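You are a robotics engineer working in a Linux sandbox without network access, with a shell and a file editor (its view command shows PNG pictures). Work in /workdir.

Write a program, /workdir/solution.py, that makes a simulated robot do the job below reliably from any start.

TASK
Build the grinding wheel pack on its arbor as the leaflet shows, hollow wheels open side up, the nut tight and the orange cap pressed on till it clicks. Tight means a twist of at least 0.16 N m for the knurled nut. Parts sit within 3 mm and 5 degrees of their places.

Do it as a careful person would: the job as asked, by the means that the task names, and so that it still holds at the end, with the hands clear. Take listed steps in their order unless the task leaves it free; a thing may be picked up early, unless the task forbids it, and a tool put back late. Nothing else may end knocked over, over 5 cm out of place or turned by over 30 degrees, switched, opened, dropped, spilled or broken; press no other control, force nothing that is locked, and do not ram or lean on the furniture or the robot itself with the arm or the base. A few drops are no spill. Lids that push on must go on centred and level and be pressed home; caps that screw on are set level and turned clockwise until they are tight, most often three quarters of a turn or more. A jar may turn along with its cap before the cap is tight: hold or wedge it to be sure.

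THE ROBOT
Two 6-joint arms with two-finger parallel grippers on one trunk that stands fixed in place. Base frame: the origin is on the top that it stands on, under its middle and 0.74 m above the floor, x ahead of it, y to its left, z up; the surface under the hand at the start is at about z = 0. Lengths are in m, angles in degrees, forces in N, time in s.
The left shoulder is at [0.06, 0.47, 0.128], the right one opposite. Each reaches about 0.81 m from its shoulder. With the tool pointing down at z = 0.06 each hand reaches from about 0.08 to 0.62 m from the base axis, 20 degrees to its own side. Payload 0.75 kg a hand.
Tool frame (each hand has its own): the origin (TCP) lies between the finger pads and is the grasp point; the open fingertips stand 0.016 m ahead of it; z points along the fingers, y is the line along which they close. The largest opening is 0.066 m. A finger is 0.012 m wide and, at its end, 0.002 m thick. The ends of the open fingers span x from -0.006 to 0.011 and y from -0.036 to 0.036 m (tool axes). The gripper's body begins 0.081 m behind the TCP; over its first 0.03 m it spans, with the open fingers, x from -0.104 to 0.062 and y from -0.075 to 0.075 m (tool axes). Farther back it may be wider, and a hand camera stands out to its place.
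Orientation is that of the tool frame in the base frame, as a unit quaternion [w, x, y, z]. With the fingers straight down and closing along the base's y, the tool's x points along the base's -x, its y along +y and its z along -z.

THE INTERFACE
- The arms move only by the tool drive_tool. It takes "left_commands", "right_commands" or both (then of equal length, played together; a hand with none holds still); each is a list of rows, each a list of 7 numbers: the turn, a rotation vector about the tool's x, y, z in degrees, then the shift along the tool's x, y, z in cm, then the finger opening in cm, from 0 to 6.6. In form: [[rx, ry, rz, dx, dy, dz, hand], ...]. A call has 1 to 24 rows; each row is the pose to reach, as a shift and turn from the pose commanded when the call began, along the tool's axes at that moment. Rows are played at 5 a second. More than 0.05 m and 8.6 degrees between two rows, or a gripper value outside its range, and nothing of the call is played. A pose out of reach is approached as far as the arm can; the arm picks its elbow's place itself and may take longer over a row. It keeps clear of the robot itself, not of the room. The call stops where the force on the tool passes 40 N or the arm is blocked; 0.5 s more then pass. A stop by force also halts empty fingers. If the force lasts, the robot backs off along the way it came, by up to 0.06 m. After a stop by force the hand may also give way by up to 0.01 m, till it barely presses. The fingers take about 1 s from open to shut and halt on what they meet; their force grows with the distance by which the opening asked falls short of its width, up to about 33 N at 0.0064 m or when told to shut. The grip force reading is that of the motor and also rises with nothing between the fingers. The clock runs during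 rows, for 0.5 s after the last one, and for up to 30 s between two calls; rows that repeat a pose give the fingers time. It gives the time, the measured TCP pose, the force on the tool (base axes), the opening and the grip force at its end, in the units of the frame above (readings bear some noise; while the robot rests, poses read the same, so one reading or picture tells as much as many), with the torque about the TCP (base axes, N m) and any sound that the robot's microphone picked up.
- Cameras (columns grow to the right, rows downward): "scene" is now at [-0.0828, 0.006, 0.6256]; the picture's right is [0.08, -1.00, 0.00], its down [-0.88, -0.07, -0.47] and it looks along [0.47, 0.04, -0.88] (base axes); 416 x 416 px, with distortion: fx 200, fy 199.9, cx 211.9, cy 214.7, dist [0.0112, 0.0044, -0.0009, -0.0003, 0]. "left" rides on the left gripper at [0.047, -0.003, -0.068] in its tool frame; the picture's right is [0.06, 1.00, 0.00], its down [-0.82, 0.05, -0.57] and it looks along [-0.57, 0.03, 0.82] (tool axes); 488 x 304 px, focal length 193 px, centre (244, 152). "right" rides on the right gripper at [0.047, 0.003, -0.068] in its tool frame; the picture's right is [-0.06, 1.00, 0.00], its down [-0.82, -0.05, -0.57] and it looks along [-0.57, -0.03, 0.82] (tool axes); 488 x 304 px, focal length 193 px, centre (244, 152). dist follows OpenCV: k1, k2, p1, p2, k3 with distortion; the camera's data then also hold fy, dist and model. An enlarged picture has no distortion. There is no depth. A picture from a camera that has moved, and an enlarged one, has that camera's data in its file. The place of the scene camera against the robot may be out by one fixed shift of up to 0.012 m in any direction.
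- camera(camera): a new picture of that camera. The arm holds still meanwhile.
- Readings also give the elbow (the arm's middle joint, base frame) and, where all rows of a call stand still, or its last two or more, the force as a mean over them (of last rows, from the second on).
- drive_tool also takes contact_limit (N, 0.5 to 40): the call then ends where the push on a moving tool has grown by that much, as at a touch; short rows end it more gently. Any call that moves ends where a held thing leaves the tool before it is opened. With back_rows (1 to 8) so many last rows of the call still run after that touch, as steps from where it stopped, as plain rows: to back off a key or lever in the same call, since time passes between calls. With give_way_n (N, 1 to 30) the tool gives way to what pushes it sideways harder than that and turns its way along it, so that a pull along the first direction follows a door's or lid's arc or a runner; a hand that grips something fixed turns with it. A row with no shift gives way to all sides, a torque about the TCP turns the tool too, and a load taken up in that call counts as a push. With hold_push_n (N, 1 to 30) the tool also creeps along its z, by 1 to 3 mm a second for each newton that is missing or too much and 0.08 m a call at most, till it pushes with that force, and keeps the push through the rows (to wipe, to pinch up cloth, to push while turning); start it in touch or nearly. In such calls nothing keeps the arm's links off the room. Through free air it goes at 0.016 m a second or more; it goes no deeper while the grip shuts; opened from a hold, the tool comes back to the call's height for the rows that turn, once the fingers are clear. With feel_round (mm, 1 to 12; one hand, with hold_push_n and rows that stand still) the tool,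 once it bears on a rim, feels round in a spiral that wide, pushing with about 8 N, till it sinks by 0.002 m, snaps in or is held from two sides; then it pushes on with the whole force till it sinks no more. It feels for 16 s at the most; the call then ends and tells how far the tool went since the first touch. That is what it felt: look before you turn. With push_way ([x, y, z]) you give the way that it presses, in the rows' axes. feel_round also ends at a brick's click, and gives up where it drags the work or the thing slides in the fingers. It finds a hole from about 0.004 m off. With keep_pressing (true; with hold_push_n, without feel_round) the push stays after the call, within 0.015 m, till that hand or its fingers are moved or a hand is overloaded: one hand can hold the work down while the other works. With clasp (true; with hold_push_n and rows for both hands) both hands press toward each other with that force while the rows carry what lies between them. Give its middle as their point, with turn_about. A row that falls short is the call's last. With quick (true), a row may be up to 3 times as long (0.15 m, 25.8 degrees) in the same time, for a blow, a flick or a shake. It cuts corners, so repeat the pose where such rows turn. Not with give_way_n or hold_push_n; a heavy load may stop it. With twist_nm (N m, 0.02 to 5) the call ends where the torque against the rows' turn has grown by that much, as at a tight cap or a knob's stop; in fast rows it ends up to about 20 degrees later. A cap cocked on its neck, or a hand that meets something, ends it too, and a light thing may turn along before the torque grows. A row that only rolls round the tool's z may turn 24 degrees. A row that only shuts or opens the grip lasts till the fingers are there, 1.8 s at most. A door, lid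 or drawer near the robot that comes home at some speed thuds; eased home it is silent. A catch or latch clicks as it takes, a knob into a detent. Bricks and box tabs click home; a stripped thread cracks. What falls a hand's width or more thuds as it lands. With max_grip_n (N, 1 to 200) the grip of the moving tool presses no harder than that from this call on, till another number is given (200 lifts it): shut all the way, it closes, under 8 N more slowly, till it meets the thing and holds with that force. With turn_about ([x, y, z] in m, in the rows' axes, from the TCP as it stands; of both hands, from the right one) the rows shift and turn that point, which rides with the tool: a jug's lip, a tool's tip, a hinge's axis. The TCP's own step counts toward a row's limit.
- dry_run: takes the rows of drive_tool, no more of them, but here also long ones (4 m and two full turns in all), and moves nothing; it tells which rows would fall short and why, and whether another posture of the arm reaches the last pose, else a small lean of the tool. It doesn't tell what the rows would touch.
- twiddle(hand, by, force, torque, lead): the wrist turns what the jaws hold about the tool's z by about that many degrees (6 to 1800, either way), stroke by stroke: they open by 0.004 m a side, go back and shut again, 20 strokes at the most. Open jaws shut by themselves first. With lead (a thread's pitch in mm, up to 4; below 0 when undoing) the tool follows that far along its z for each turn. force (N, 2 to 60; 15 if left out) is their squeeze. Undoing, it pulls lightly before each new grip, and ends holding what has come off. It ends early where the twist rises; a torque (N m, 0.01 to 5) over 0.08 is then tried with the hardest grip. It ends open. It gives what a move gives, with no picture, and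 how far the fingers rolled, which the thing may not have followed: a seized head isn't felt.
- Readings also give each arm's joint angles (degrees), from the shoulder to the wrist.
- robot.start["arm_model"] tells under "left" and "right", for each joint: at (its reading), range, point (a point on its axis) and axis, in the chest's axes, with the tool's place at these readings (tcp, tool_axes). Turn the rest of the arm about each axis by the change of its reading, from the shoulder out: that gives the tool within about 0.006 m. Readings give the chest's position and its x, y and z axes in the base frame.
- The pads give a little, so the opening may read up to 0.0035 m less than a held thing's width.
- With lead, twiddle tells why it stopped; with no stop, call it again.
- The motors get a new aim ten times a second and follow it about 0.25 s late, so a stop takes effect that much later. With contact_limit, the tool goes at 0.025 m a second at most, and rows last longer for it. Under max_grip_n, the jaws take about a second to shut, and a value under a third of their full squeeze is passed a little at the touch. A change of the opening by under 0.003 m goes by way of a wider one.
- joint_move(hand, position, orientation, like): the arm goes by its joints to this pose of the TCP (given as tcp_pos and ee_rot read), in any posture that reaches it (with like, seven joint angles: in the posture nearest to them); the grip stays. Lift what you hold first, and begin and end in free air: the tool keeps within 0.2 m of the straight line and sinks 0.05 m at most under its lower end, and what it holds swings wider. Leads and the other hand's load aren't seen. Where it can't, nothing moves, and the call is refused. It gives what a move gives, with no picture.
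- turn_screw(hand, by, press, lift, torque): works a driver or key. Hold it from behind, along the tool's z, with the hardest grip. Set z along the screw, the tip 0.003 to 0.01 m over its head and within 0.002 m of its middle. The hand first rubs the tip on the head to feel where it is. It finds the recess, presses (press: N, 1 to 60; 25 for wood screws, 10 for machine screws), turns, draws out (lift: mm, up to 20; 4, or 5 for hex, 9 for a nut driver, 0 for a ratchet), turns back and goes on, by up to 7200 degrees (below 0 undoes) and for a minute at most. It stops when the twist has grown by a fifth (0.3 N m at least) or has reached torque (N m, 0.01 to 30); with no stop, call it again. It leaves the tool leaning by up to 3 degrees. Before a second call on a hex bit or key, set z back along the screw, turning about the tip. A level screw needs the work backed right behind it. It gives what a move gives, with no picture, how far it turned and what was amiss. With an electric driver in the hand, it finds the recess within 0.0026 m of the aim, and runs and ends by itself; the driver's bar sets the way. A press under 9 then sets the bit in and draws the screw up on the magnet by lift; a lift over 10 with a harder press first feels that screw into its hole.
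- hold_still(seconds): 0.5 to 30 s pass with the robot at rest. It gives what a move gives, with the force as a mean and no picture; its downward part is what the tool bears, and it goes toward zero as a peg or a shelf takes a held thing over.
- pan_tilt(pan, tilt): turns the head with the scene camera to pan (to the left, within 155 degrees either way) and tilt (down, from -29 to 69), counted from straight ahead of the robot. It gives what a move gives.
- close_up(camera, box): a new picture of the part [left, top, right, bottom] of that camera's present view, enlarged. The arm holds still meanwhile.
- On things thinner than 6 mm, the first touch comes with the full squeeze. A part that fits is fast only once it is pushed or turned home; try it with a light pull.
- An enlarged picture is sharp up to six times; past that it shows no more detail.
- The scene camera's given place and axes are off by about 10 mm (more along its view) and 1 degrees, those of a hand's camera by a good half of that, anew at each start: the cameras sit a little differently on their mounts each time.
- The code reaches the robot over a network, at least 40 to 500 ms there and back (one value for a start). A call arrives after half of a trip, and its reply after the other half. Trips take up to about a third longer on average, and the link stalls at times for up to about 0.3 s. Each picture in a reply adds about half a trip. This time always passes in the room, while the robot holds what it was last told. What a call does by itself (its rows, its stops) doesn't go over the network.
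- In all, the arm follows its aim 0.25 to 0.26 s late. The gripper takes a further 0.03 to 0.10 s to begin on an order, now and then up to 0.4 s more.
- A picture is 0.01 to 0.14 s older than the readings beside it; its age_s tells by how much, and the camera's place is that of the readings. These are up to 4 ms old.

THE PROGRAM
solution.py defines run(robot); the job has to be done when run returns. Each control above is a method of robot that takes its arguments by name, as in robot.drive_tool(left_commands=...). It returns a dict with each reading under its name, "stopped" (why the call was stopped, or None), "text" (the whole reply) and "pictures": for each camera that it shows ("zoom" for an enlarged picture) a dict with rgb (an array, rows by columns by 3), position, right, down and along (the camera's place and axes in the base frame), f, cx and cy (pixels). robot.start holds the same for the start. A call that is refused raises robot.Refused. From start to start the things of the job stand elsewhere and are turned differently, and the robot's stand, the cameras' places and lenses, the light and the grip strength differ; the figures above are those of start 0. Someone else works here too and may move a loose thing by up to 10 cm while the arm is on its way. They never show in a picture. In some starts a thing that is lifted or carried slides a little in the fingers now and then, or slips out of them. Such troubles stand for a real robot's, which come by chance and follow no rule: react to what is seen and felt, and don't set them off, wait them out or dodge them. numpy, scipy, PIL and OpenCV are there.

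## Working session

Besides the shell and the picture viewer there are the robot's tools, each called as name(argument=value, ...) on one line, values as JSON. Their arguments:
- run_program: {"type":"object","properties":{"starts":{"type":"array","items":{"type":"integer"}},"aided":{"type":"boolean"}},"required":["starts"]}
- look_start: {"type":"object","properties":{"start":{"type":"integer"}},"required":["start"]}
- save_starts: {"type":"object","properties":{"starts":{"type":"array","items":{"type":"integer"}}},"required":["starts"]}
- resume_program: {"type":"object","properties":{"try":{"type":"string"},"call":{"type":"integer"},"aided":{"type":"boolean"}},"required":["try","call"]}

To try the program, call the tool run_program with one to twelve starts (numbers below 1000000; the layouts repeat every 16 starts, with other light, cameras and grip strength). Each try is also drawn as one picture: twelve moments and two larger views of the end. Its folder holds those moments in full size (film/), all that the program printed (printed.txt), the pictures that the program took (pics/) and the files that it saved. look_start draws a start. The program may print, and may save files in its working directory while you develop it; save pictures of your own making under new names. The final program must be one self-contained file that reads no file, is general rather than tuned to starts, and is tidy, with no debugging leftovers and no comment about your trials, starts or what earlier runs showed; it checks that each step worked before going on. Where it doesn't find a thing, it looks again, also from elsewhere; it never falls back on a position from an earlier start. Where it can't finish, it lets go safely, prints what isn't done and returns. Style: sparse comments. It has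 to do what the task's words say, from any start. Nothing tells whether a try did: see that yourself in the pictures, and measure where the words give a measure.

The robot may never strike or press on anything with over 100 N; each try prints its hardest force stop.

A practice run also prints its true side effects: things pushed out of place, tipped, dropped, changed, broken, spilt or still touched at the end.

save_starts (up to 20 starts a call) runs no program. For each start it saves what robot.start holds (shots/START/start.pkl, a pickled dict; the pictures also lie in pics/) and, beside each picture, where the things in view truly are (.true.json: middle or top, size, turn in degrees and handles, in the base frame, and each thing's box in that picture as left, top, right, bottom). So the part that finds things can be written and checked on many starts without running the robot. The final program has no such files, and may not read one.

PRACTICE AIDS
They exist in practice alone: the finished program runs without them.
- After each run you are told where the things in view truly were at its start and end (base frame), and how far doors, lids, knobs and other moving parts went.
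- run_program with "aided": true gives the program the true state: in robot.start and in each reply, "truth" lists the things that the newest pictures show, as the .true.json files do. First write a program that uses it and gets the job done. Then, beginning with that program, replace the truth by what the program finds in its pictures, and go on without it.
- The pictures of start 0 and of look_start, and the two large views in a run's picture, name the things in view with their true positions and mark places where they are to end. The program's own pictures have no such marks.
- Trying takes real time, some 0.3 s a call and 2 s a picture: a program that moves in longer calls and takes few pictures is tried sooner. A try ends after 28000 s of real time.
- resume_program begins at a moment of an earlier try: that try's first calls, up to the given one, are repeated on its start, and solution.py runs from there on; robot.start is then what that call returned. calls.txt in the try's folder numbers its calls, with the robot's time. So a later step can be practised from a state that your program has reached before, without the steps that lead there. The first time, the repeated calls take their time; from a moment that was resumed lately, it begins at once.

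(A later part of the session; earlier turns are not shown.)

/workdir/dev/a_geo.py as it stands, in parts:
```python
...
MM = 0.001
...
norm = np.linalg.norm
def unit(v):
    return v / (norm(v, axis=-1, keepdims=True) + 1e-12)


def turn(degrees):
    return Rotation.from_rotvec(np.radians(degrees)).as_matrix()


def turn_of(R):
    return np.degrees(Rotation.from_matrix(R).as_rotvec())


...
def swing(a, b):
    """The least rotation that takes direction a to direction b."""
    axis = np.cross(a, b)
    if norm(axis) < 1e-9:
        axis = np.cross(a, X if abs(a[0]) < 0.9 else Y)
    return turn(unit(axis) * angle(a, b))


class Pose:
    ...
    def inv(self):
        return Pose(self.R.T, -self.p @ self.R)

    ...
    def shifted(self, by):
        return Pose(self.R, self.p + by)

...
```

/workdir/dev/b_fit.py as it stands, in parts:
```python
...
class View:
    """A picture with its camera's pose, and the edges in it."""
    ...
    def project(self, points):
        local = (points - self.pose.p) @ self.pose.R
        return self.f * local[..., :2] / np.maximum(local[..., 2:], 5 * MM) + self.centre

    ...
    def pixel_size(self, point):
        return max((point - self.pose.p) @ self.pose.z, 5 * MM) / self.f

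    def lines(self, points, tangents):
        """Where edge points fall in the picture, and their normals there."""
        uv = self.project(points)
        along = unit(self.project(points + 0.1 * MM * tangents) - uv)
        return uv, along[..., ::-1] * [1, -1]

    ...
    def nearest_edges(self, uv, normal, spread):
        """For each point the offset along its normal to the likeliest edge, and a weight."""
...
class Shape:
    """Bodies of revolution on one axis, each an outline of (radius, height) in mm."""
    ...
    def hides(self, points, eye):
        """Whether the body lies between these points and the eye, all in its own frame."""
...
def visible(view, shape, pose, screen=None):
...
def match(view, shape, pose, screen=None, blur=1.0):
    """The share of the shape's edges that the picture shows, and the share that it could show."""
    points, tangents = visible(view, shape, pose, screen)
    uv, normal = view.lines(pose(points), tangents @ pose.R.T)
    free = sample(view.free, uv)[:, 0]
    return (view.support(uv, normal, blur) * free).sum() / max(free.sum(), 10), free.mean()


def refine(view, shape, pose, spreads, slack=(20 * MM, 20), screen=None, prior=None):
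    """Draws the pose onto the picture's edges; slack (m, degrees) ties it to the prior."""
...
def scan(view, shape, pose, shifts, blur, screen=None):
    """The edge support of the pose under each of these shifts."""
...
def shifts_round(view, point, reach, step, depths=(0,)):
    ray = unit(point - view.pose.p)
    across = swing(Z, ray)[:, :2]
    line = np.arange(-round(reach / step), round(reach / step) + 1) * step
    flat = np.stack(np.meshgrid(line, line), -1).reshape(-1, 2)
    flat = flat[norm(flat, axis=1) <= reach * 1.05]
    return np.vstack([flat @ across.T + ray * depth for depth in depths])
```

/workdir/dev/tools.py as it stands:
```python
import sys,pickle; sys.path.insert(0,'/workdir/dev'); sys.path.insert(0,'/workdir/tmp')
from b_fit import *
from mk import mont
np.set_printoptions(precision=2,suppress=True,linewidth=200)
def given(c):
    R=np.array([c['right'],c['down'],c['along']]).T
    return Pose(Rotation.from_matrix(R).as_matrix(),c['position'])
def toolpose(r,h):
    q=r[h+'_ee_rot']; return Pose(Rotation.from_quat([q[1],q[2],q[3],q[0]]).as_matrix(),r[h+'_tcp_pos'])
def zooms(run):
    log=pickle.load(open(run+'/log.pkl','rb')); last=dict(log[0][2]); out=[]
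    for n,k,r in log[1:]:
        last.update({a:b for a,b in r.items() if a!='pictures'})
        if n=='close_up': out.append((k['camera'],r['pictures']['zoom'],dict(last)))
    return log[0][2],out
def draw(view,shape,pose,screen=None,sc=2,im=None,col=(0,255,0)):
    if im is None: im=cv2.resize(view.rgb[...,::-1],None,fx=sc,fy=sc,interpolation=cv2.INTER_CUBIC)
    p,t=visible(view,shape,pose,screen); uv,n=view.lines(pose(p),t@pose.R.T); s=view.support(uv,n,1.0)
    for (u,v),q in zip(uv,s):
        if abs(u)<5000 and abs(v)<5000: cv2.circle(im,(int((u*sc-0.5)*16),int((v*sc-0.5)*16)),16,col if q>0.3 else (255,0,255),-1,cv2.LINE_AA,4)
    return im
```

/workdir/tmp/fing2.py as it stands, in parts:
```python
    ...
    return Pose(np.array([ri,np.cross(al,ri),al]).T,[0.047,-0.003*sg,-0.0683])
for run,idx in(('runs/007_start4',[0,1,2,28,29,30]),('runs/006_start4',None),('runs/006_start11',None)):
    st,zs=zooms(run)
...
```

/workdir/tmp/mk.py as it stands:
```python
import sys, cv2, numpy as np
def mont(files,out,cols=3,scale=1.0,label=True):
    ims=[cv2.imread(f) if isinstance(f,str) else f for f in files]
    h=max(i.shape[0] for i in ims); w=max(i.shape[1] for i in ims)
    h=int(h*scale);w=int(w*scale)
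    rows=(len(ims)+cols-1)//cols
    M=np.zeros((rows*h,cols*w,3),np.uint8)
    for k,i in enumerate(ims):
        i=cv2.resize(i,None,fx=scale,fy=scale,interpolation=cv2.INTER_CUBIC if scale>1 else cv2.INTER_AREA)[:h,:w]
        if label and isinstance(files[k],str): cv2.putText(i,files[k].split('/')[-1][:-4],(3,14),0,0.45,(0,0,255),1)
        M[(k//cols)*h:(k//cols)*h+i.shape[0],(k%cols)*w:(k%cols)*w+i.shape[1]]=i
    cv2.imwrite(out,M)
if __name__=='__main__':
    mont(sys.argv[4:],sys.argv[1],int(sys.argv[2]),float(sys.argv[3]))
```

View /workdir/tmp/a.png

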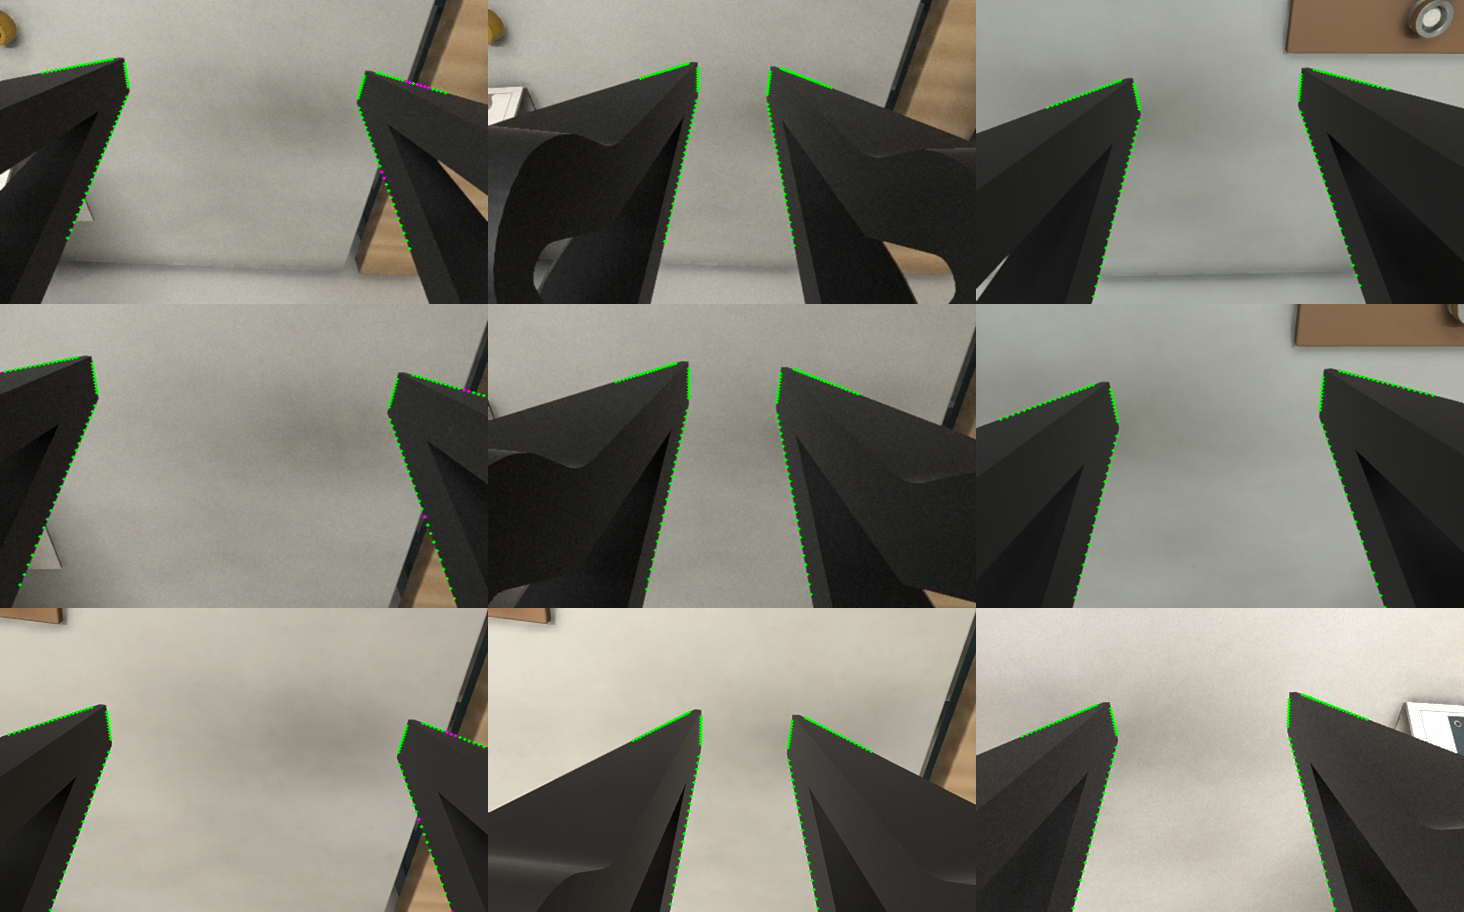

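```bash
cd /workdir
cat > dev/c_models.py <<'E'
from b_fit import *  # DEV


class Fingers:
    """The outline of both fingertips at an opening, in the tool frame."""
    LINES = [((8.4, 0, 16), (-1.4, 0, 16), 10, 0.15, 0.85),
             ((-1.4, 0, 16), (-16.1, 4.1, -24), 24, 0.05, 1),
             ((8.4, 1.85, 16), (12.4, 10.75, -4), 20, 0.08, 1)]

    def __init__(self, opening):
        points, tangents = [], []
        for side in (1, -1):
            for a, b, count, first, last in self.LINES:
                a, b = ((np.array(end) * MM + Y * opening / 2) * [1, side, 1] for end in (a, b))
                points.append(a + (b - a) * np.linspace(first, last, count)[:, None])
                tangents.append(np.tile(unit(b - a), (count, 1)))
        self.outline = np.vstack(points), np.vstack(tangents)

    def edges(self, eye):
        return self.outline
E
cat >> dev/tools.py <<'E'
from c_models import *
def mount_from(c,r,h):
    M=toolpose(r,h).inv@given(c); v=View(c,M); F=Fingers(r[h+'_opening'])
    t=np.clip((v.image.max(2)-0.2)/0.15,0,1); d=View(dict(c,rgb=np.uint8(np.dstack([t]*3)*200+30)),M)
    sh=shifts_round(v,np.array([0,0,.016]),0.02,0.0015,np.arange(-20,21,2)*MM)
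    P=Pose(p=sh[scan(d,F,Pose(),sh,2*v.f/193).argmax()]); P=refine(d,F,P,[4,3,2,2],(0.02,0.5)); P=refine(v,F,P,[1.5,1,1,1],(0.02,2),prior=Pose())
    return M,P.inv@M,match(v,F,P)[0]
def calview(c,cal):
    return View(c,given(c)@cal[0].inv@cal[1])
def bundle(mk,params,obs,iters=6,spread=(2,1.5,1,1,1,1),sig=1.0):
    """obs: list of [view,pose]; mk(params)->shape. numeric jacobian through nearest model points"""
    from scipy.spatial import cKDTree
    params=np.array(params,float); p0=params.copy(); n=len(params)
    for it in range(iters):
        S=mk(params); Sd=[mk(params+0.02*np.eye(n)[i]) for i in range(n)]
        H=np.eye(n)/sig**2; g=(p0-params)/sig**2
        for o in obs:
            v=o[0]; o[1]=P=refine(v,S,o[1],[spread[it]]*3)
            p,t=visible(v,S,P); uv,nr=v.lines(P(p),t@P.R.T); off,w=v.nearest_edges(uv,nr,spread[it])
            J=[]
            for i in range(n):
                q,_=visible(v,Sd[i],P); d,k=cKDTree(q).query(p); ok=d<0.05*MM
                J.append(((v.project(P(q[k]))-uv)*nr).sum(1)*ok/0.02)
            for i in range(6):
                e=np.eye(6)[i]; Q=Pose(turn(e[3:]*0.01)@P.R,P.p+e[:3]*1e-5); J.append(((v.project(Q(p))-uv)*nr).sum(1)/0.01)
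            J=np.array(J).T; A=J.T@(J*w[:,None]); b=J.T@(w*off); Di=np.linalg.inv(A[n:,n:]+1e-3*np.eye(6))
            H+=A[:n,:n]-A[:n,n:]@Di@A[n:,:n]; g+=b[:n]-A[:n,n:]@Di@b[n:]
        params=params+np.linalg.solve(H,g)
    return params,np.sqrt(np.diag(np.linalg.inv(H)))
E
cat > tmp/prof.py <<'E'
import sys; sys.path.insert(0,'/workdir/dev')
from tools import *
def ring(R,H):
    def mk(p):
        b,c,e=p[:3]; h=H/2
        top=[(b,h-c),(b+c,h)]+([(p[3],h)] if len(p)>3 else [])+[(R-e,h),(R,h-e)]
        return Shape(top+[(r,-z) for r,z in top[::-1]]+[top[0]])
    return mk
def pointed(p):
    b,c,y,t,a=p; top=[(b,5-c),(b+c,5),(y,5),(t,5),(28,a)]
    return Shape(top+[(r,-z) for r,z in top[::-1]]+[top[0]])
def bowl(H):
    def mk(p):
        b,c,fr,fz,ri,band,ro=p; h=H/2
        return Shape([(b,c-h),(b,fz-h-c),(b+c,fz-h),(fr,fz-h),(ri,h),(28,h),(28,h-band),(ro,-h),(b+c,-h),(b,c-h)])
    return mk
def cap(p):
    return Shape([(0,8),(p[0],8),(11,8-p[1]),(11,-8),(8,-8),(8,5),(0,5)])
M={'back flange':(ring(21,9),[10.3,1.2,.5]),'flat grinding wheel':(ring(27,10),[10.3,1.2,.5,21.8]),'short spacer':(ring(15,10),[10.3,1.2,.5]),'long spacer':(ring(15,19),[10.3,1.2,.5]),
'clamp collar':(ring(16.5,9),[10.3,1.2,.5]),'knurled nut':(ring(15,20),[8.2,1,1]),'pointed grinding wheel':(pointed,[10.3,1.2,21.5,23,.5]),
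'dish grinding wheel':(bowl(14),[10.3,1.2,18,6,25.5,3,20]),'cup grinding wheel':(bowl(20),[10.3,1.2,20,6,25,3,22]),'thread cap':(cap,[9.5,1.5])}
obs={k:[] for k in M}
for run in('runs/006_start4','runs/006_start11'):
    st,zs=zooms(run); cal={}
    for h,c,r in zs:
        if abs(r[h+'_tcp_pos'][1])>0.4 and r[h+'_opening']>0.06: cal[h]=mount_from(c,r,h)
    T=[t for t in st['truth'] if t['name'] in M]
    for h,c,r in zs:
        if abs(r[h+'_tcp_pos'][1])>0.4: continue
        t=min(T,key=lambda t:norm(np.array(t['centre'][:2])-r[h+'_tcp_pos'][:2])); v=calview(c,cal[h]); S=M[t['name']][0](M[t['name']][1])
        P=Pose(p=t['centre']); px=v.pixel_size(P.p); sh=shifts_round(v,P.p,0.025,px*3,np.arange(-15,16,3)*MM)
        P=P.shifted(sh[scan(v,S,P,sh,3).argmax()]); P=refine(v,S,P,[4,3,3,2,2,1.5]); obs[t['name']].append([v,P,t,h])
ims=[]
for k,(mk,p) in M.items():
    p,sd=bundle(mk,p,obs[k]); print(k,p,sd)
    for v,P,t,h in obs[k]:
        print('    ',h,(P.p-t['centre'])*1e3,turn_of(swing(Z,P.z)),match(v,mk(p),P))
    v,P,t,h=obs[k][-1]; u,w=np.int32(v.project(P.p)*2); im=draw(v,mk(p),P); im=np.pad(im,((220,220),(220,220),(0,0))); ims.append(im[w:w+440,u:u+440].copy())
mont(ims,'tmp/a.png',4)
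E
time python3 tmp/prof.py
```

```text
back flange [10.44  0.91  0.03] [0.03 0.04 0.03]
     right [ 1.2   8.02 -0.24] [ 0.39 -2.45  0.  ] (np.float64(0.7655221852108286), np.float32(1.0))
     right [-1.37  3.09 -0.2 ] [ 0.11 -0.64  0.  ] (np.float64(0.7033943520513507), np.float32(1.0))
flat grinding wheel [10.24  0.98 -0.03 21.51] [0.03 0.05 0.05 0.04]
     left [-4.08 -8.87  1.02] [-1.78 -0.97  0.  ] (np.float64(0.69843513184989), np.float32(1.0))
     left [-0.85 -3.43  0.51] [-0.48 -0.93  0.  ] (np.float64(0.8019293600387067), np.float32(1.0))
short spacer [10.22  1.05  0.27] [0.02 0.02 0.03]
     left [-0.23 -7.21  0.21] [-0.9  -1.59  0.  ] (np.float64(0.6633066889776852), np.float32(1.0))
     right [1.74 5.42 0.15] [ 0.25 -2.67  0.  ] (np.float64(0.6934189613439323), np.float32(1.0))
     left [ 0.83 -1.49 -0.18] [ 0.15 -1.25  0.  ] (np.float64(0.728850513299101), np.float32(1.0))
     right [-0.1   3.05  0.08] [ 0.63 -0.62  0.  ] (np.float64(0.67891049342297), np.float32(1.0))
long spacer [10.38  0.89  0.03] [0.03 0.03 0.03]
     left [ 0.89 -4.8  -1.25] [-0.3  -2.15  0.  ] (np.float64(0.738998619008708), np.float32(1.0))
     left [-0.89 -3.41 -1.14] [-0.51 -0.87  0.  ] (np.float64(0.8045933387327213), np.float32(1.0))
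clamp collar [10.41  0.89  0.02] [0.03 0.04 0.03]
     left [-4.29 -8.99 -0.74] [-1.74 -1.55  0.  ] (np.float64(0.7384418148521241), np.float32(1.0))
     left [-0.22 -2.48 -1.29] [-0.28 -1.7   0.  ] (np.float64(0.7818310811345442), np.float32(1.0))
knurled nut [8.25 0.98 0.51] [0.03 0.03 0.03]
     right [-0.75  9.72  1.7 ] [ 1.23 -1.27  0.  ] (np.float64(0.6583161290929007), np.float32(1.0))
     right [-2.16  3.93  3.18] [0.9  0.08 0.  ] (np.float64(0.665359001922391), np.float32(1.0))
pointed grinding wheel [10.22  0.98 21.55 23.51  0.  ] [0.03 0.05 0.03 0.04 0.07]
     left [-2.2  -7.74  0.5 ] [-1.4  -1.47  0.  ] (np.float64(0.6419257432911404), np.float32(1.0))
     left [ 0.83 -2.7   0.41] [-0.27 -0.92  0.  ] (np.float64(0.7446823259788087), np.float32(1.0))
dish grinding wheel [10.27  0.92 17.45  8.1  24.75  0.98 20.  ] [0.03 0.05 0.04 0.11 0.04 0.39 1.  ]
     left [ 1.66 -3.02 -0.07] [-0.46 -2.81  0.  ] (np.float64(0.7063212904663638), np.float32(1.0))
     left [ 0.88 -1.39  0.37] [-0.07 -0.62  0.  ] (np.float64(0.7742470559013176), np.float32(1.0))
cup grinding wheel [10.3   0.95 18.01  8.01 24.75  3.53 22.  ] [0.03 0.05 0.03 0.12 0.03 0.39 1.  ]
     right [-2.17 10.78  1.95] [ 1.48 -1.66  0.  ] (np.float64(0.8353374178005196), np.float32(1.0))
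     right [-0.29  2.99  1.23] [ 0.27 -0.43  0.  ] (np.float64(0.7928142932166249), np.float32(1.0))
thread cap [9.01 2.08] [0.03 0.11]
     right [2.38 3.94 0.79] [-0.63 -2.41  0.  ] (np.float64(0.8247661184119305), np.float32(1.0))
     left [-0.01 -2.74 -0.  ] [-0.35 -1.1   0.  ] (np.float64(0.8109431100115447), np.float32(1.0))
real	0m15.502s
user	0m12.099s
sys	0m4.267s
```

View /workdir/tmp/a.png

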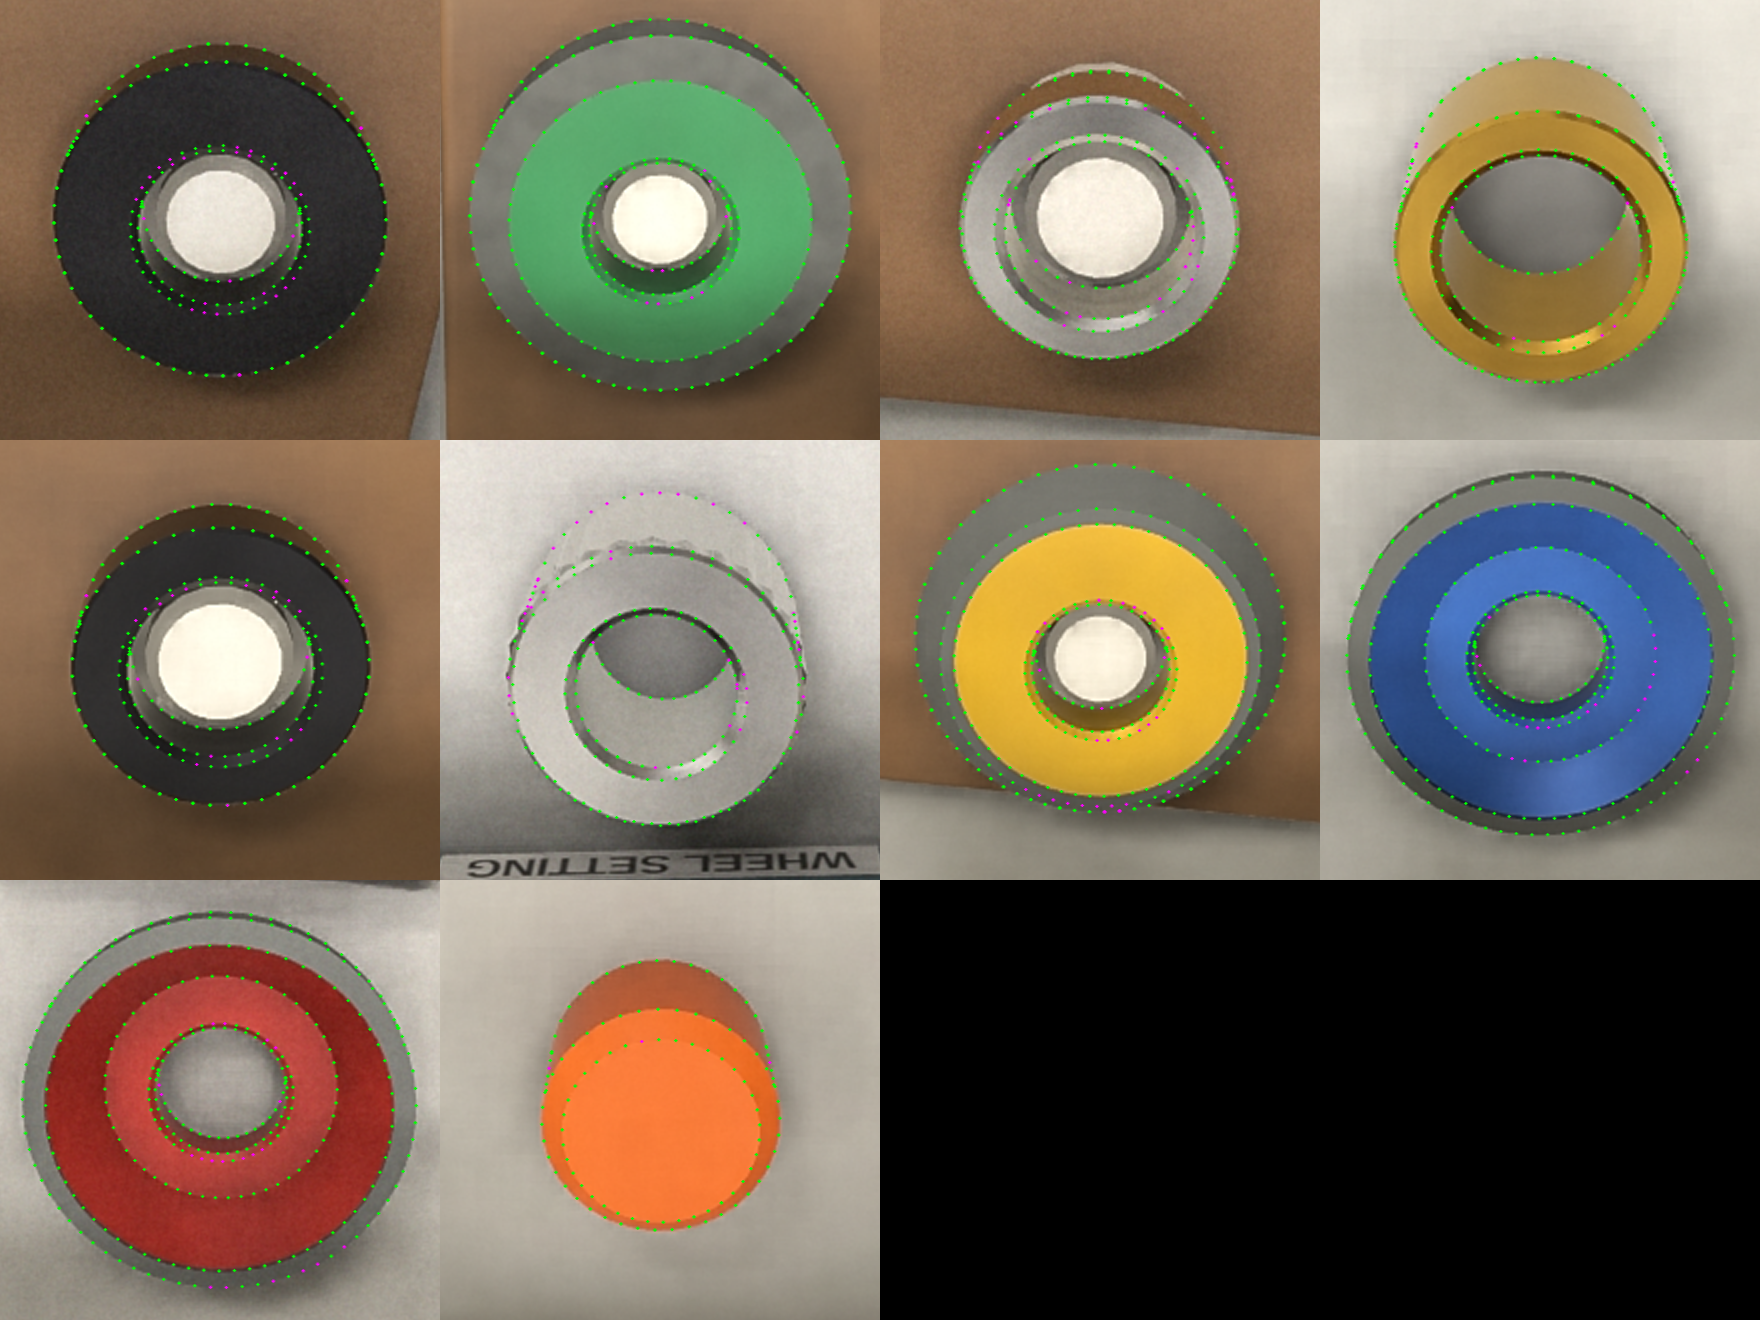

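```bash
cd /workdir
cat > tmp/arb.py <<'E'
import sys; sys.path.insert(0,'/workdir/dev')
from tools import *
class Arb(Shape):
    def __init__(s,p):
        hx,hy,sx,sy,sz,sr,sk,hub,hubz,d1,d2,d3,seat,sR,cone,ch,tip,tc,tr,pz=p
        s.p=p
        super().__init__([(0,10),(hub,10),(hub,hubz),(19,hubz),(19,d1),(sR,d1),(sR,d2),(17,d2),(17,d3),(sR,d3),(sR,seat),(10,seat),(10,cone),(tr,cone+ch),(tr,tip-tc),(tr-tc,tip),(0,tip)],faint=[(19,hubz),(19,d1),(17,d2),(17,d3),(hub,hubz)])
    def edges(s,eye):
        hx,hy,sx,sy,sz,sr,sk=s.p[:7]; pz=s.p[-1]
        P,T=[],[]
        t=np.linspace(-.92,.92,24)[:,None]
        for n,a,half,ln in((X,Y,hx,hy),(-X,Y,hx,hy),(Y,X,hy,hx),(-Y,X,hy,hx)):
            z=0.4 if eye@n/MM>half+3 else pz
            P.append(n*half+a*ln*t+Z*z);T.append(a+0*t)
        w=np.linspace(0,2*np.pi,10,endpoint=False); c=np.c_[np.cos(w),np.sin(w),0*w]
        for i in(1,-1):
            for j in(1,-1):
                for r,z in((sk,sz),(sr,sz-1.5)): P.append(c*r+[i*sx,j*sy,z]);T.append(np.cross(Z,c))
        P=np.vstack(P)*MM;T=np.vstack(T); ok=~s.hides(P,eye); p,t=super().edges(eye)
        return np.vstack([p,P[ok]]),np.vstack([t,T[ok]])
p0=[44,50,36,42,12.5,4.5,2.2,32,28,32,35,40,45,21,133,2,170,1.5,8,9]
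if __name__=='__main__':
    st,zs=zooms('runs/007_start4'); cal={zs[i][0]:mount_from(zs[i][1],zs[i][2],zs[i][0]) for i in(0,28)}
    S=Arb(p0); obs=[]; ims=[]
    for i in [4,5,8,10,14,16,19,22,25,32,36,44,47,50,53]:
        h,c,r=zs[i]; v=calview(c,cal[h]); P=Pose(p=[0.205,-0.012,0]); px=v.pixel_size(P.p)
        sh=shifts_round(v,P.p,0.03,px*3,np.arange(-9,10,3)*MM); P=P.shifted(sh[scan(v,S,P,sh,4).argmax()]); P=refine(v,S,P,[6,5,4,3,3,2,2])
        print(i,h,P.p*1e3,turn_of(P.R),match(v,S,P)); obs.append([v,P]); ims.append(draw(v,S,P,sc=1.15))
    mont(ims,'tmp/a.png',3)
E
python3 tmp/arb.py
```

```text
4 right [221.46  -0.47   1.62] [ 0.99 -1.54 -4.11] (np.float64(0.5375198800045017), np.float32(1.0))
5 right [220.54  -1.06   0.87] [ 0.9  -1.41 -4.03] (np.float64(0.4958927515166184), np.float32(1.0))
8 right [223.95   1.43   1.89] [ 1.24 -2.21 -3.97] (np.float64(0.5135258447115163), np.float32(1.0))
10 right [218.36   0.11   0.86] [ 1.22 -1.15 -5.21] (np.float64(0.5076384190437201), np.float32(0.9279113))
14 right [220.78   7.4    3.09] [ 2.86 -1.41 -4.  ] (np.float64(0.5257487226985836), np.float32(0.59939235))
16 right [231.07  -0.54   4.1 ] [ 0.81 -2.14 -4.35] (np.float64(0.5712511977715125), np.float32(0.88392097))
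19 right [228.3   -1.05   6.02] [ 0.65 -1.27 -4.04] (np.float64(0.47903317485419783), np.float32(0.87106645))
22 right [219.56  -0.95   6.91] [ 0.84  0.49 -3.55] (np.float64(0.47298607590080893), np.float32(0.90689015))
25 right [216.61  -1.7    3.96] [ 2.35  0.73 -2.02] (np.float64(0.40529251276758327), np.float32(0.8842315))
32 left [218.65 -21.8    1.25] [-1.36 -1.34  0.61] (np.float64(0.4869865222557621), np.float32(1.0))
36 left [217.93 -21.31   3.04] [-1.07 -1.54  0.59] (np.float64(0.40980007227618936), np.float32(0.89516884))
44 left [219.51 -20.75   2.27] [-0.79 -1.55  0.61] (np.float64(0.4989361878123201), np.float32(1.0))
47 left [217.15 -18.67   5.18] [-0.61 -1.43 -0.07] (np.float64(0.4420526778122301), np.float32(0.8908704))
50 left [215.46 -17.97   5.92] [-0.78 -1.27 -0.06] (np.float64(0.4222965506289966), np.float32(0.91976666))
53 left [215.37 -15.56   3.89] [-0.61 -1.22  0.06] (np.float64(0.4158071179654397), np.float32(0.9036458))
```

View /workdir/tmp/a.png

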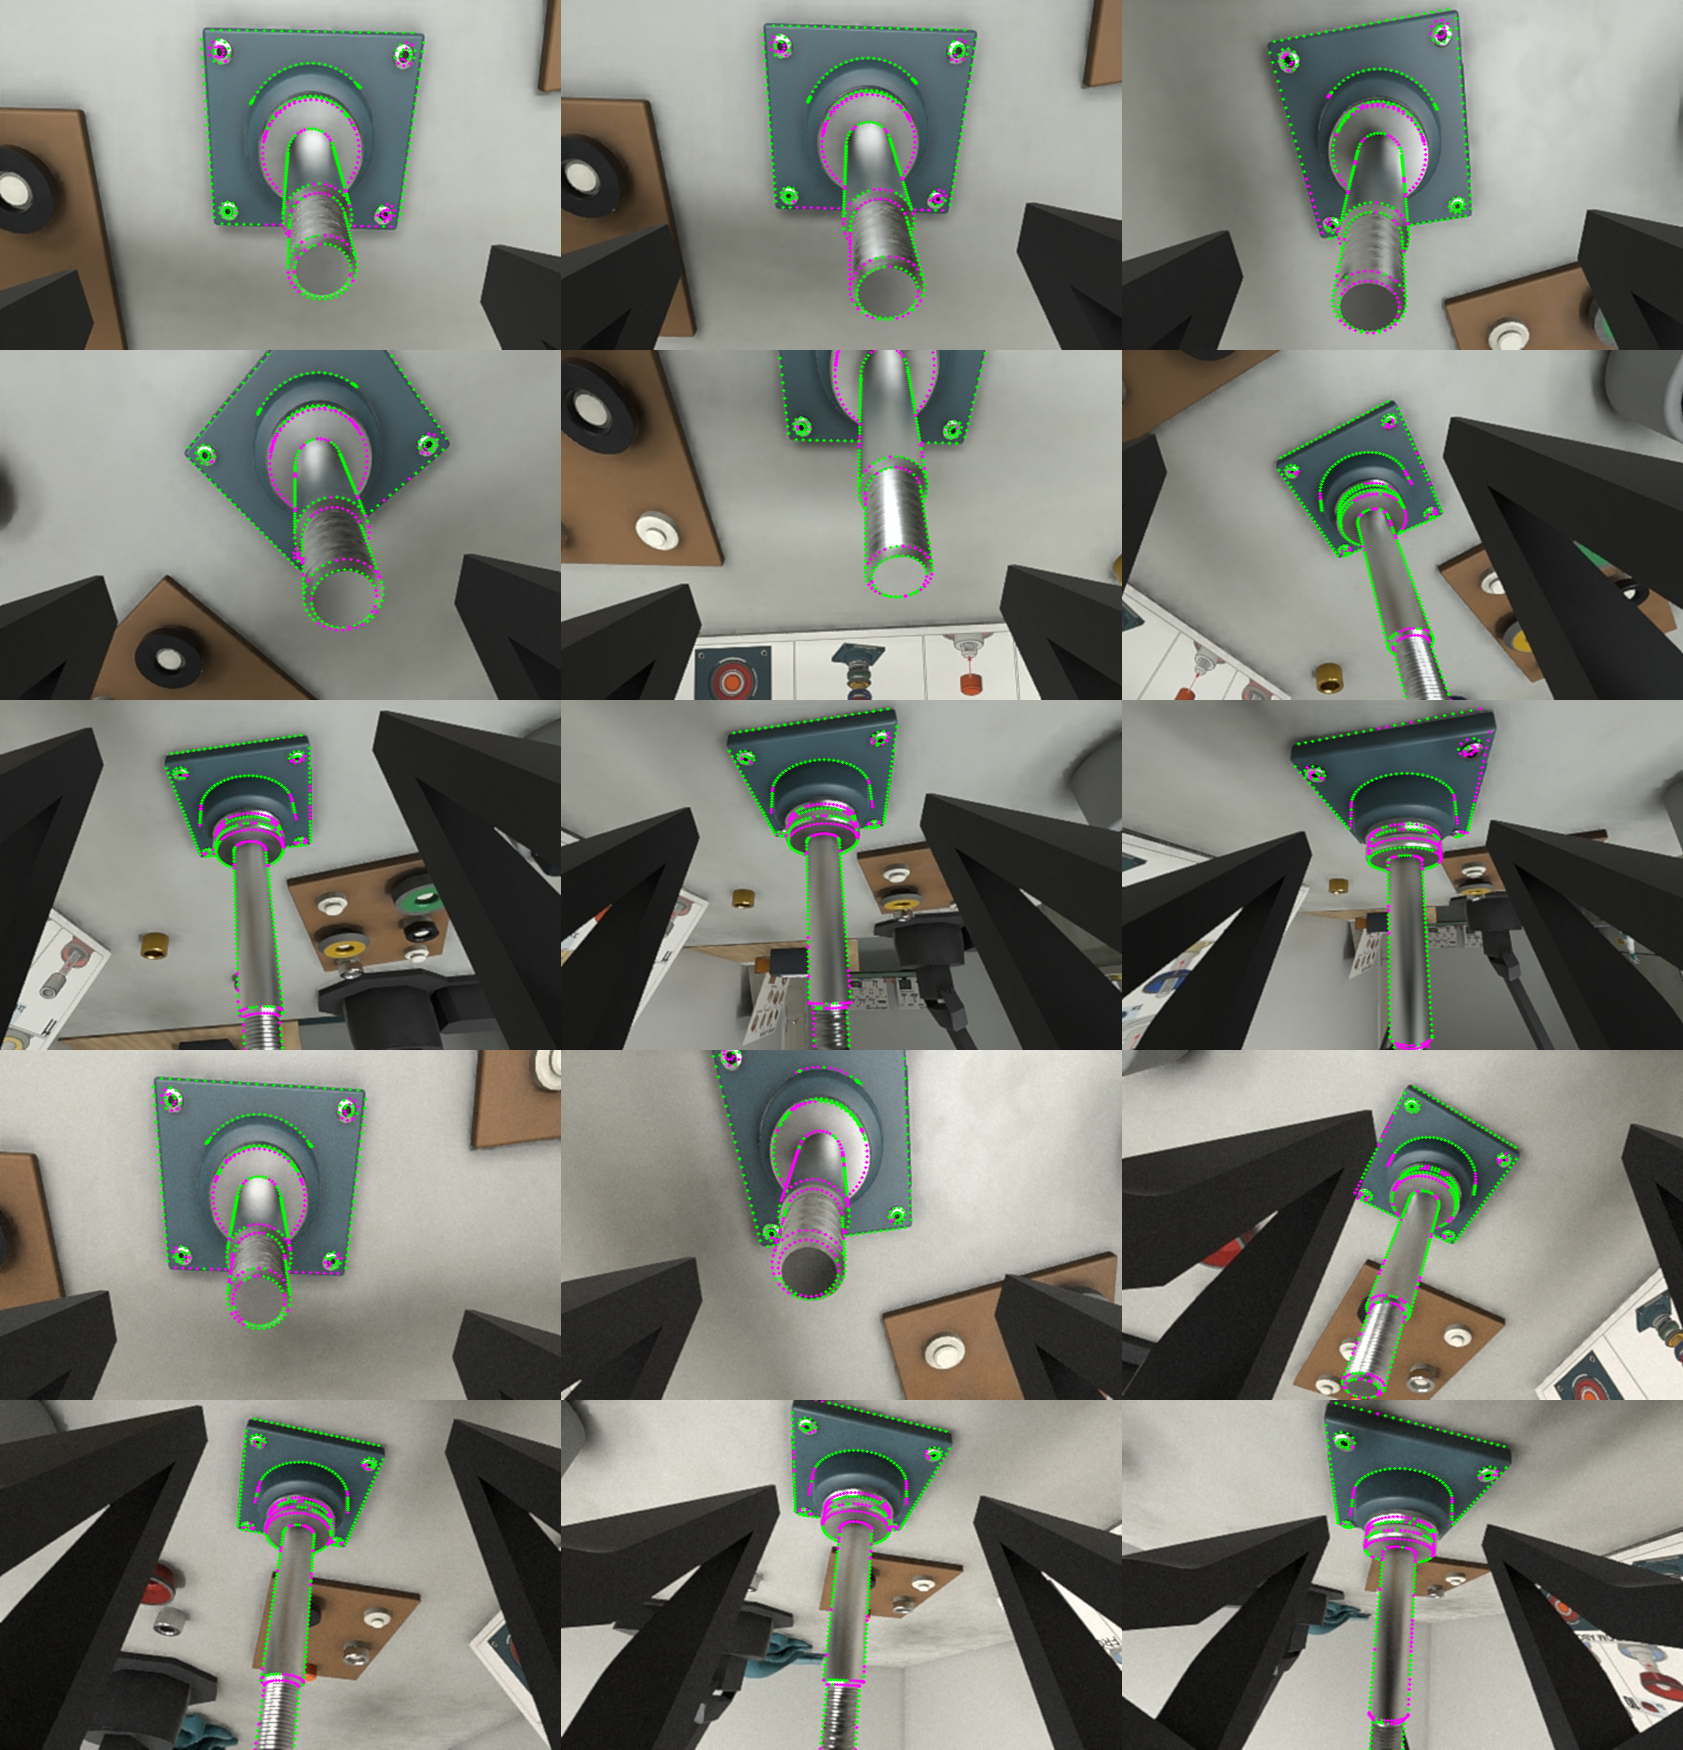

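```bash
cd /workdir; cat > tmp/arb2.py <<'E'
import sys; sys.path.insert(0,'/workdir/tmp')
from arb import *
st,zs=zooms('runs/007_start4'); cal={zs[i][0]:mount_from(zs[i][1],zs[i][2],zs[i][0]) for i in(0,28)}
p0=[45,50,37,42,12.5,4.5,2.2,32,28,33,36,41,47,22,133,2,171,2,8,9]
S=Arb(p0); obs=[]; last=None
for i in range(56):
    if i%28<4: continue
    h,c,r=zs[i]; v=calview(c,cal[h])
    if i%28>=16 and (i%28-16)%3: P=last; P=refine(v,S,P,[6,5,4,3,3,2,2],(0.001,0.3))
    else:
        P=Pose(turn([0,0,-2]),[0.218,-0.012,0]); px=v.pixel_size(P.p)
        sh=shifts_round(v,P.p,0.03,px*3,np.arange(-9,10,3)*MM); P=P.shifted(sh[scan(v,S,P,sh,4).argmax()]); P=refine(v,S,P,[6,5,4,3,3,2,2])
    last=P
    if i%28<16 or (i%28-16)%3<2: obs.append([v,P,i,h])
p,sd=bundle(Arb,p0,obs,8,(3,3,2,2,1.5,1,1,1),sig=2)
print(dict(zip('hx,hy,sx,sy,sz,sr,sk,hub,hubz,d1,d2,d3,seat,sR,cone,ch,tip,tc,tr,pz'.split(','),p.round(2).tolist())));print(sd)
S=Arb(p)
for v,P,i,h in obs:
    if i%28<16: print(i,h,P.p*1e3,P(Z*p[16]*MM)*1e3,turn_of(P.R),round(match(v,S,P)[0],2),zs[i][2][h+'_joint angles'])
mont([draw(o[0],S,o[1],sc=1.7) for o in obs if o[2] in(5,14,20,26,44,47)],'tmp/a.png',2)
E
time python3 tmp/arb2.py
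```

```text
{'hx': 44.79, 'hy': 49.54, 'sx': 35.86, 'sy': 40.77, 'sz': 12.07, 'sr': 4.55, 'sk': 2.13, 'hub': 31.78, 'hubz': 28.0, 'd1': 30.61, 'd2': 35.9, 'd3': 38.56, 'seat': 43.82, 'sR': 22.05, 'cone': 131.09, 'ch': 2.39, 'tip': 166.91, 'tc': 1.75, 'tr': 7.95, 'pz': 8.11}
[0.03 0.03 0.03 0.03 0.05 0.02 0.02 0.03 2.   0.06 0.06 0.08 0.06 0.01 0.18 0.12 0.17 0.02 0.01 0.09]
4 right [221.65  -0.58   3.87] [216.97  -3.18 170.7 ] [ 0.96 -1.57 -4.79] 0.74 [72.3, 26.6, 0.0, 53.9, -0.4, 99.9, 72.4]
5 right [220.57  -1.25   3.82] [216.2   -3.64 170.66] [ 0.88 -1.47 -4.64] 0.67 [72.4, 25.0, 0.0, 62.3, 0.3, 92.5, 71.9]
6 right [221.52   0.88   2.96] [216.3   -1.17 169.78] [ 0.78 -1.77 -4.7 ] 0.64 [68.7, 27.4, 0.0, 58.2, 0.1, 94.3, 68.8]
7 right [222.77   0.     4.12] [216.99  -2.4  170.92] [ 0.91 -1.95 -4.69] 0.64 [72.2, 25.4, 0.0, 61.6, -0.1, 93.2, 27.1]
8 right [223.78   1.3    4.2 ] [217.44  -1.64 170.96] [ 1.1  -2.13 -4.65] 0.66 [72.3, 24.7, 0.0, 62.6, 0.1, 92.8, -8.3]
9 right [220.49  -0.96   3.7 ] [216.02  -3.53 170.54] [ 0.94 -1.5  -4.65] 0.69 [72.3, 24.8, 0.0, 61.5, 0.0, 93.0, 72.8]
10 right [218.38   0.04   3.52] [214.79  -3.37 170.36] [ 1.22 -1.19 -4.57] 0.67 [72.3, 25.2, 0.0, 61.7, -0.1, 92.9, 117.5]
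11 right [218.08   1.09   3.84] [214.35  -2.74 170.67] [ 1.37 -1.23 -4.74] 0.62 [72.3, 25.4, 0.0, 62.3, 0.0, 93.3, 152.6]
12 right [220.68  -0.8    3.83] [216.07  -3.24 170.66] [ 0.9  -1.55 -4.61] 0.69 [72.1, 25.3, 0.0, 61.7, 0.0, 93.0, 72.2]
13 right [220.2   -8.4    1.34] [215.55  -5.15 168.15] [-1.05 -1.64 -4.71] 0.7 [65.0, 31.5, 0.0, 51.3, 18.9, 104.4, 68.0]
14 right [219.07   7.12   6.66] [215.42  -1.06 173.33] [ 2.85 -1.15 -3.99] 0.61 [80.0, 21.3, 0.0, 68.4, -19.7, 86.9, 80.8]
15 right [222.62  -0.44   4.13] [218.22  -2.99 170.97] [ 0.94 -1.47 -5.22] 0.71 [72.3, 31.8, 0.0, 32.8, 0.4, 115.2, 71.8]
32 left [218.95 -21.83   3.18] [215.07 -17.72 169.99] [-1.42 -1.33  0.51] 0.69 [72.9, 33.7, 0.0, 42.2, -0.4, 104.7, 73.0]
33 left [218.14 -20.79   3.06] [214.35 -16.8  169.88] [-1.37 -1.3   0.41] 0.68 [73.1, 31.3, 0.0, 51.9, 0.2, 97.0, 73.2]
34 left [218.63 -20.82   2.46] [214.27 -17.18 169.28] [-1.26 -1.49  0.4 ] 0.68 [70.0, 34.1, 0.0, 47.1, 0.0, 98.9, 69.5]
35 left [217.87 -20.89   3.31] [213.98 -16.54 170.12] [-1.5  -1.33  0.33] 0.62 [73.3, 31.1, 0.0, 51.9, -0.1, 96.8, 118.3]
36 left [217.69 -20.64   3.24] [213.79 -16.09 170.05] [-1.57 -1.33  0.34] 0.62 [73.2, 30.6, 0.0, 52.8, 0.0, 96.3, 152.9]
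37 left [218.25 -21.04   3.18] [214.57 -17.   170.01] [-1.39 -1.26  0.39] 0.67 [72.9, 30.8, 0.0, 51.7, 0.0, 96.6, 72.9]
38 left [218.35 -21.02   2.89] [214.32 -17.45 169.72] [-1.23 -1.38  0.46] 0.63 [72.9, 31.4, 0.0, 52.2, -0.2, 97.2, 27.8]
39 left [218.47 -21.07   2.86] [214.23 -17.4  169.67] [-1.27 -1.45  0.47] 0.62 [73.1, 31.4, 0.0, 51.5, 0.1, 97.4, -7.2]
40 left [218.09 -20.91   3.02] [214.4  -16.92 169.84] [-1.37 -1.26  0.39] 0.67 [73.2, 31.4, 0.0, 52.0, 0.0, 97.4, 72.8]
41 left [217.91 -19.33   1.52] [213.83 -16.67 168.36] [-0.93 -1.39  1.05] 0.71 [66.0, 38.9, 0.0, 38.9, 19.7, 109.6, 71.5]
42 left [216.75 -22.76   4.95] [214.12 -18.13 171.78] [-1.59 -0.91 -0.33] 0.58 [80.4, 26.9, 0.0, 59.5, -19.7, 90.1, 79.9]
43 left [219.5  -23.37   3.98] [216.01 -19.18 170.8 ] [-1.45 -1.19  0.8 ] 0.69 [74.4, 41.2, 0.0, 15.8, -2.7, 121.5, 73.1]
real	0m18.908s
user	0m18.531s
sys	0m0.568s
```

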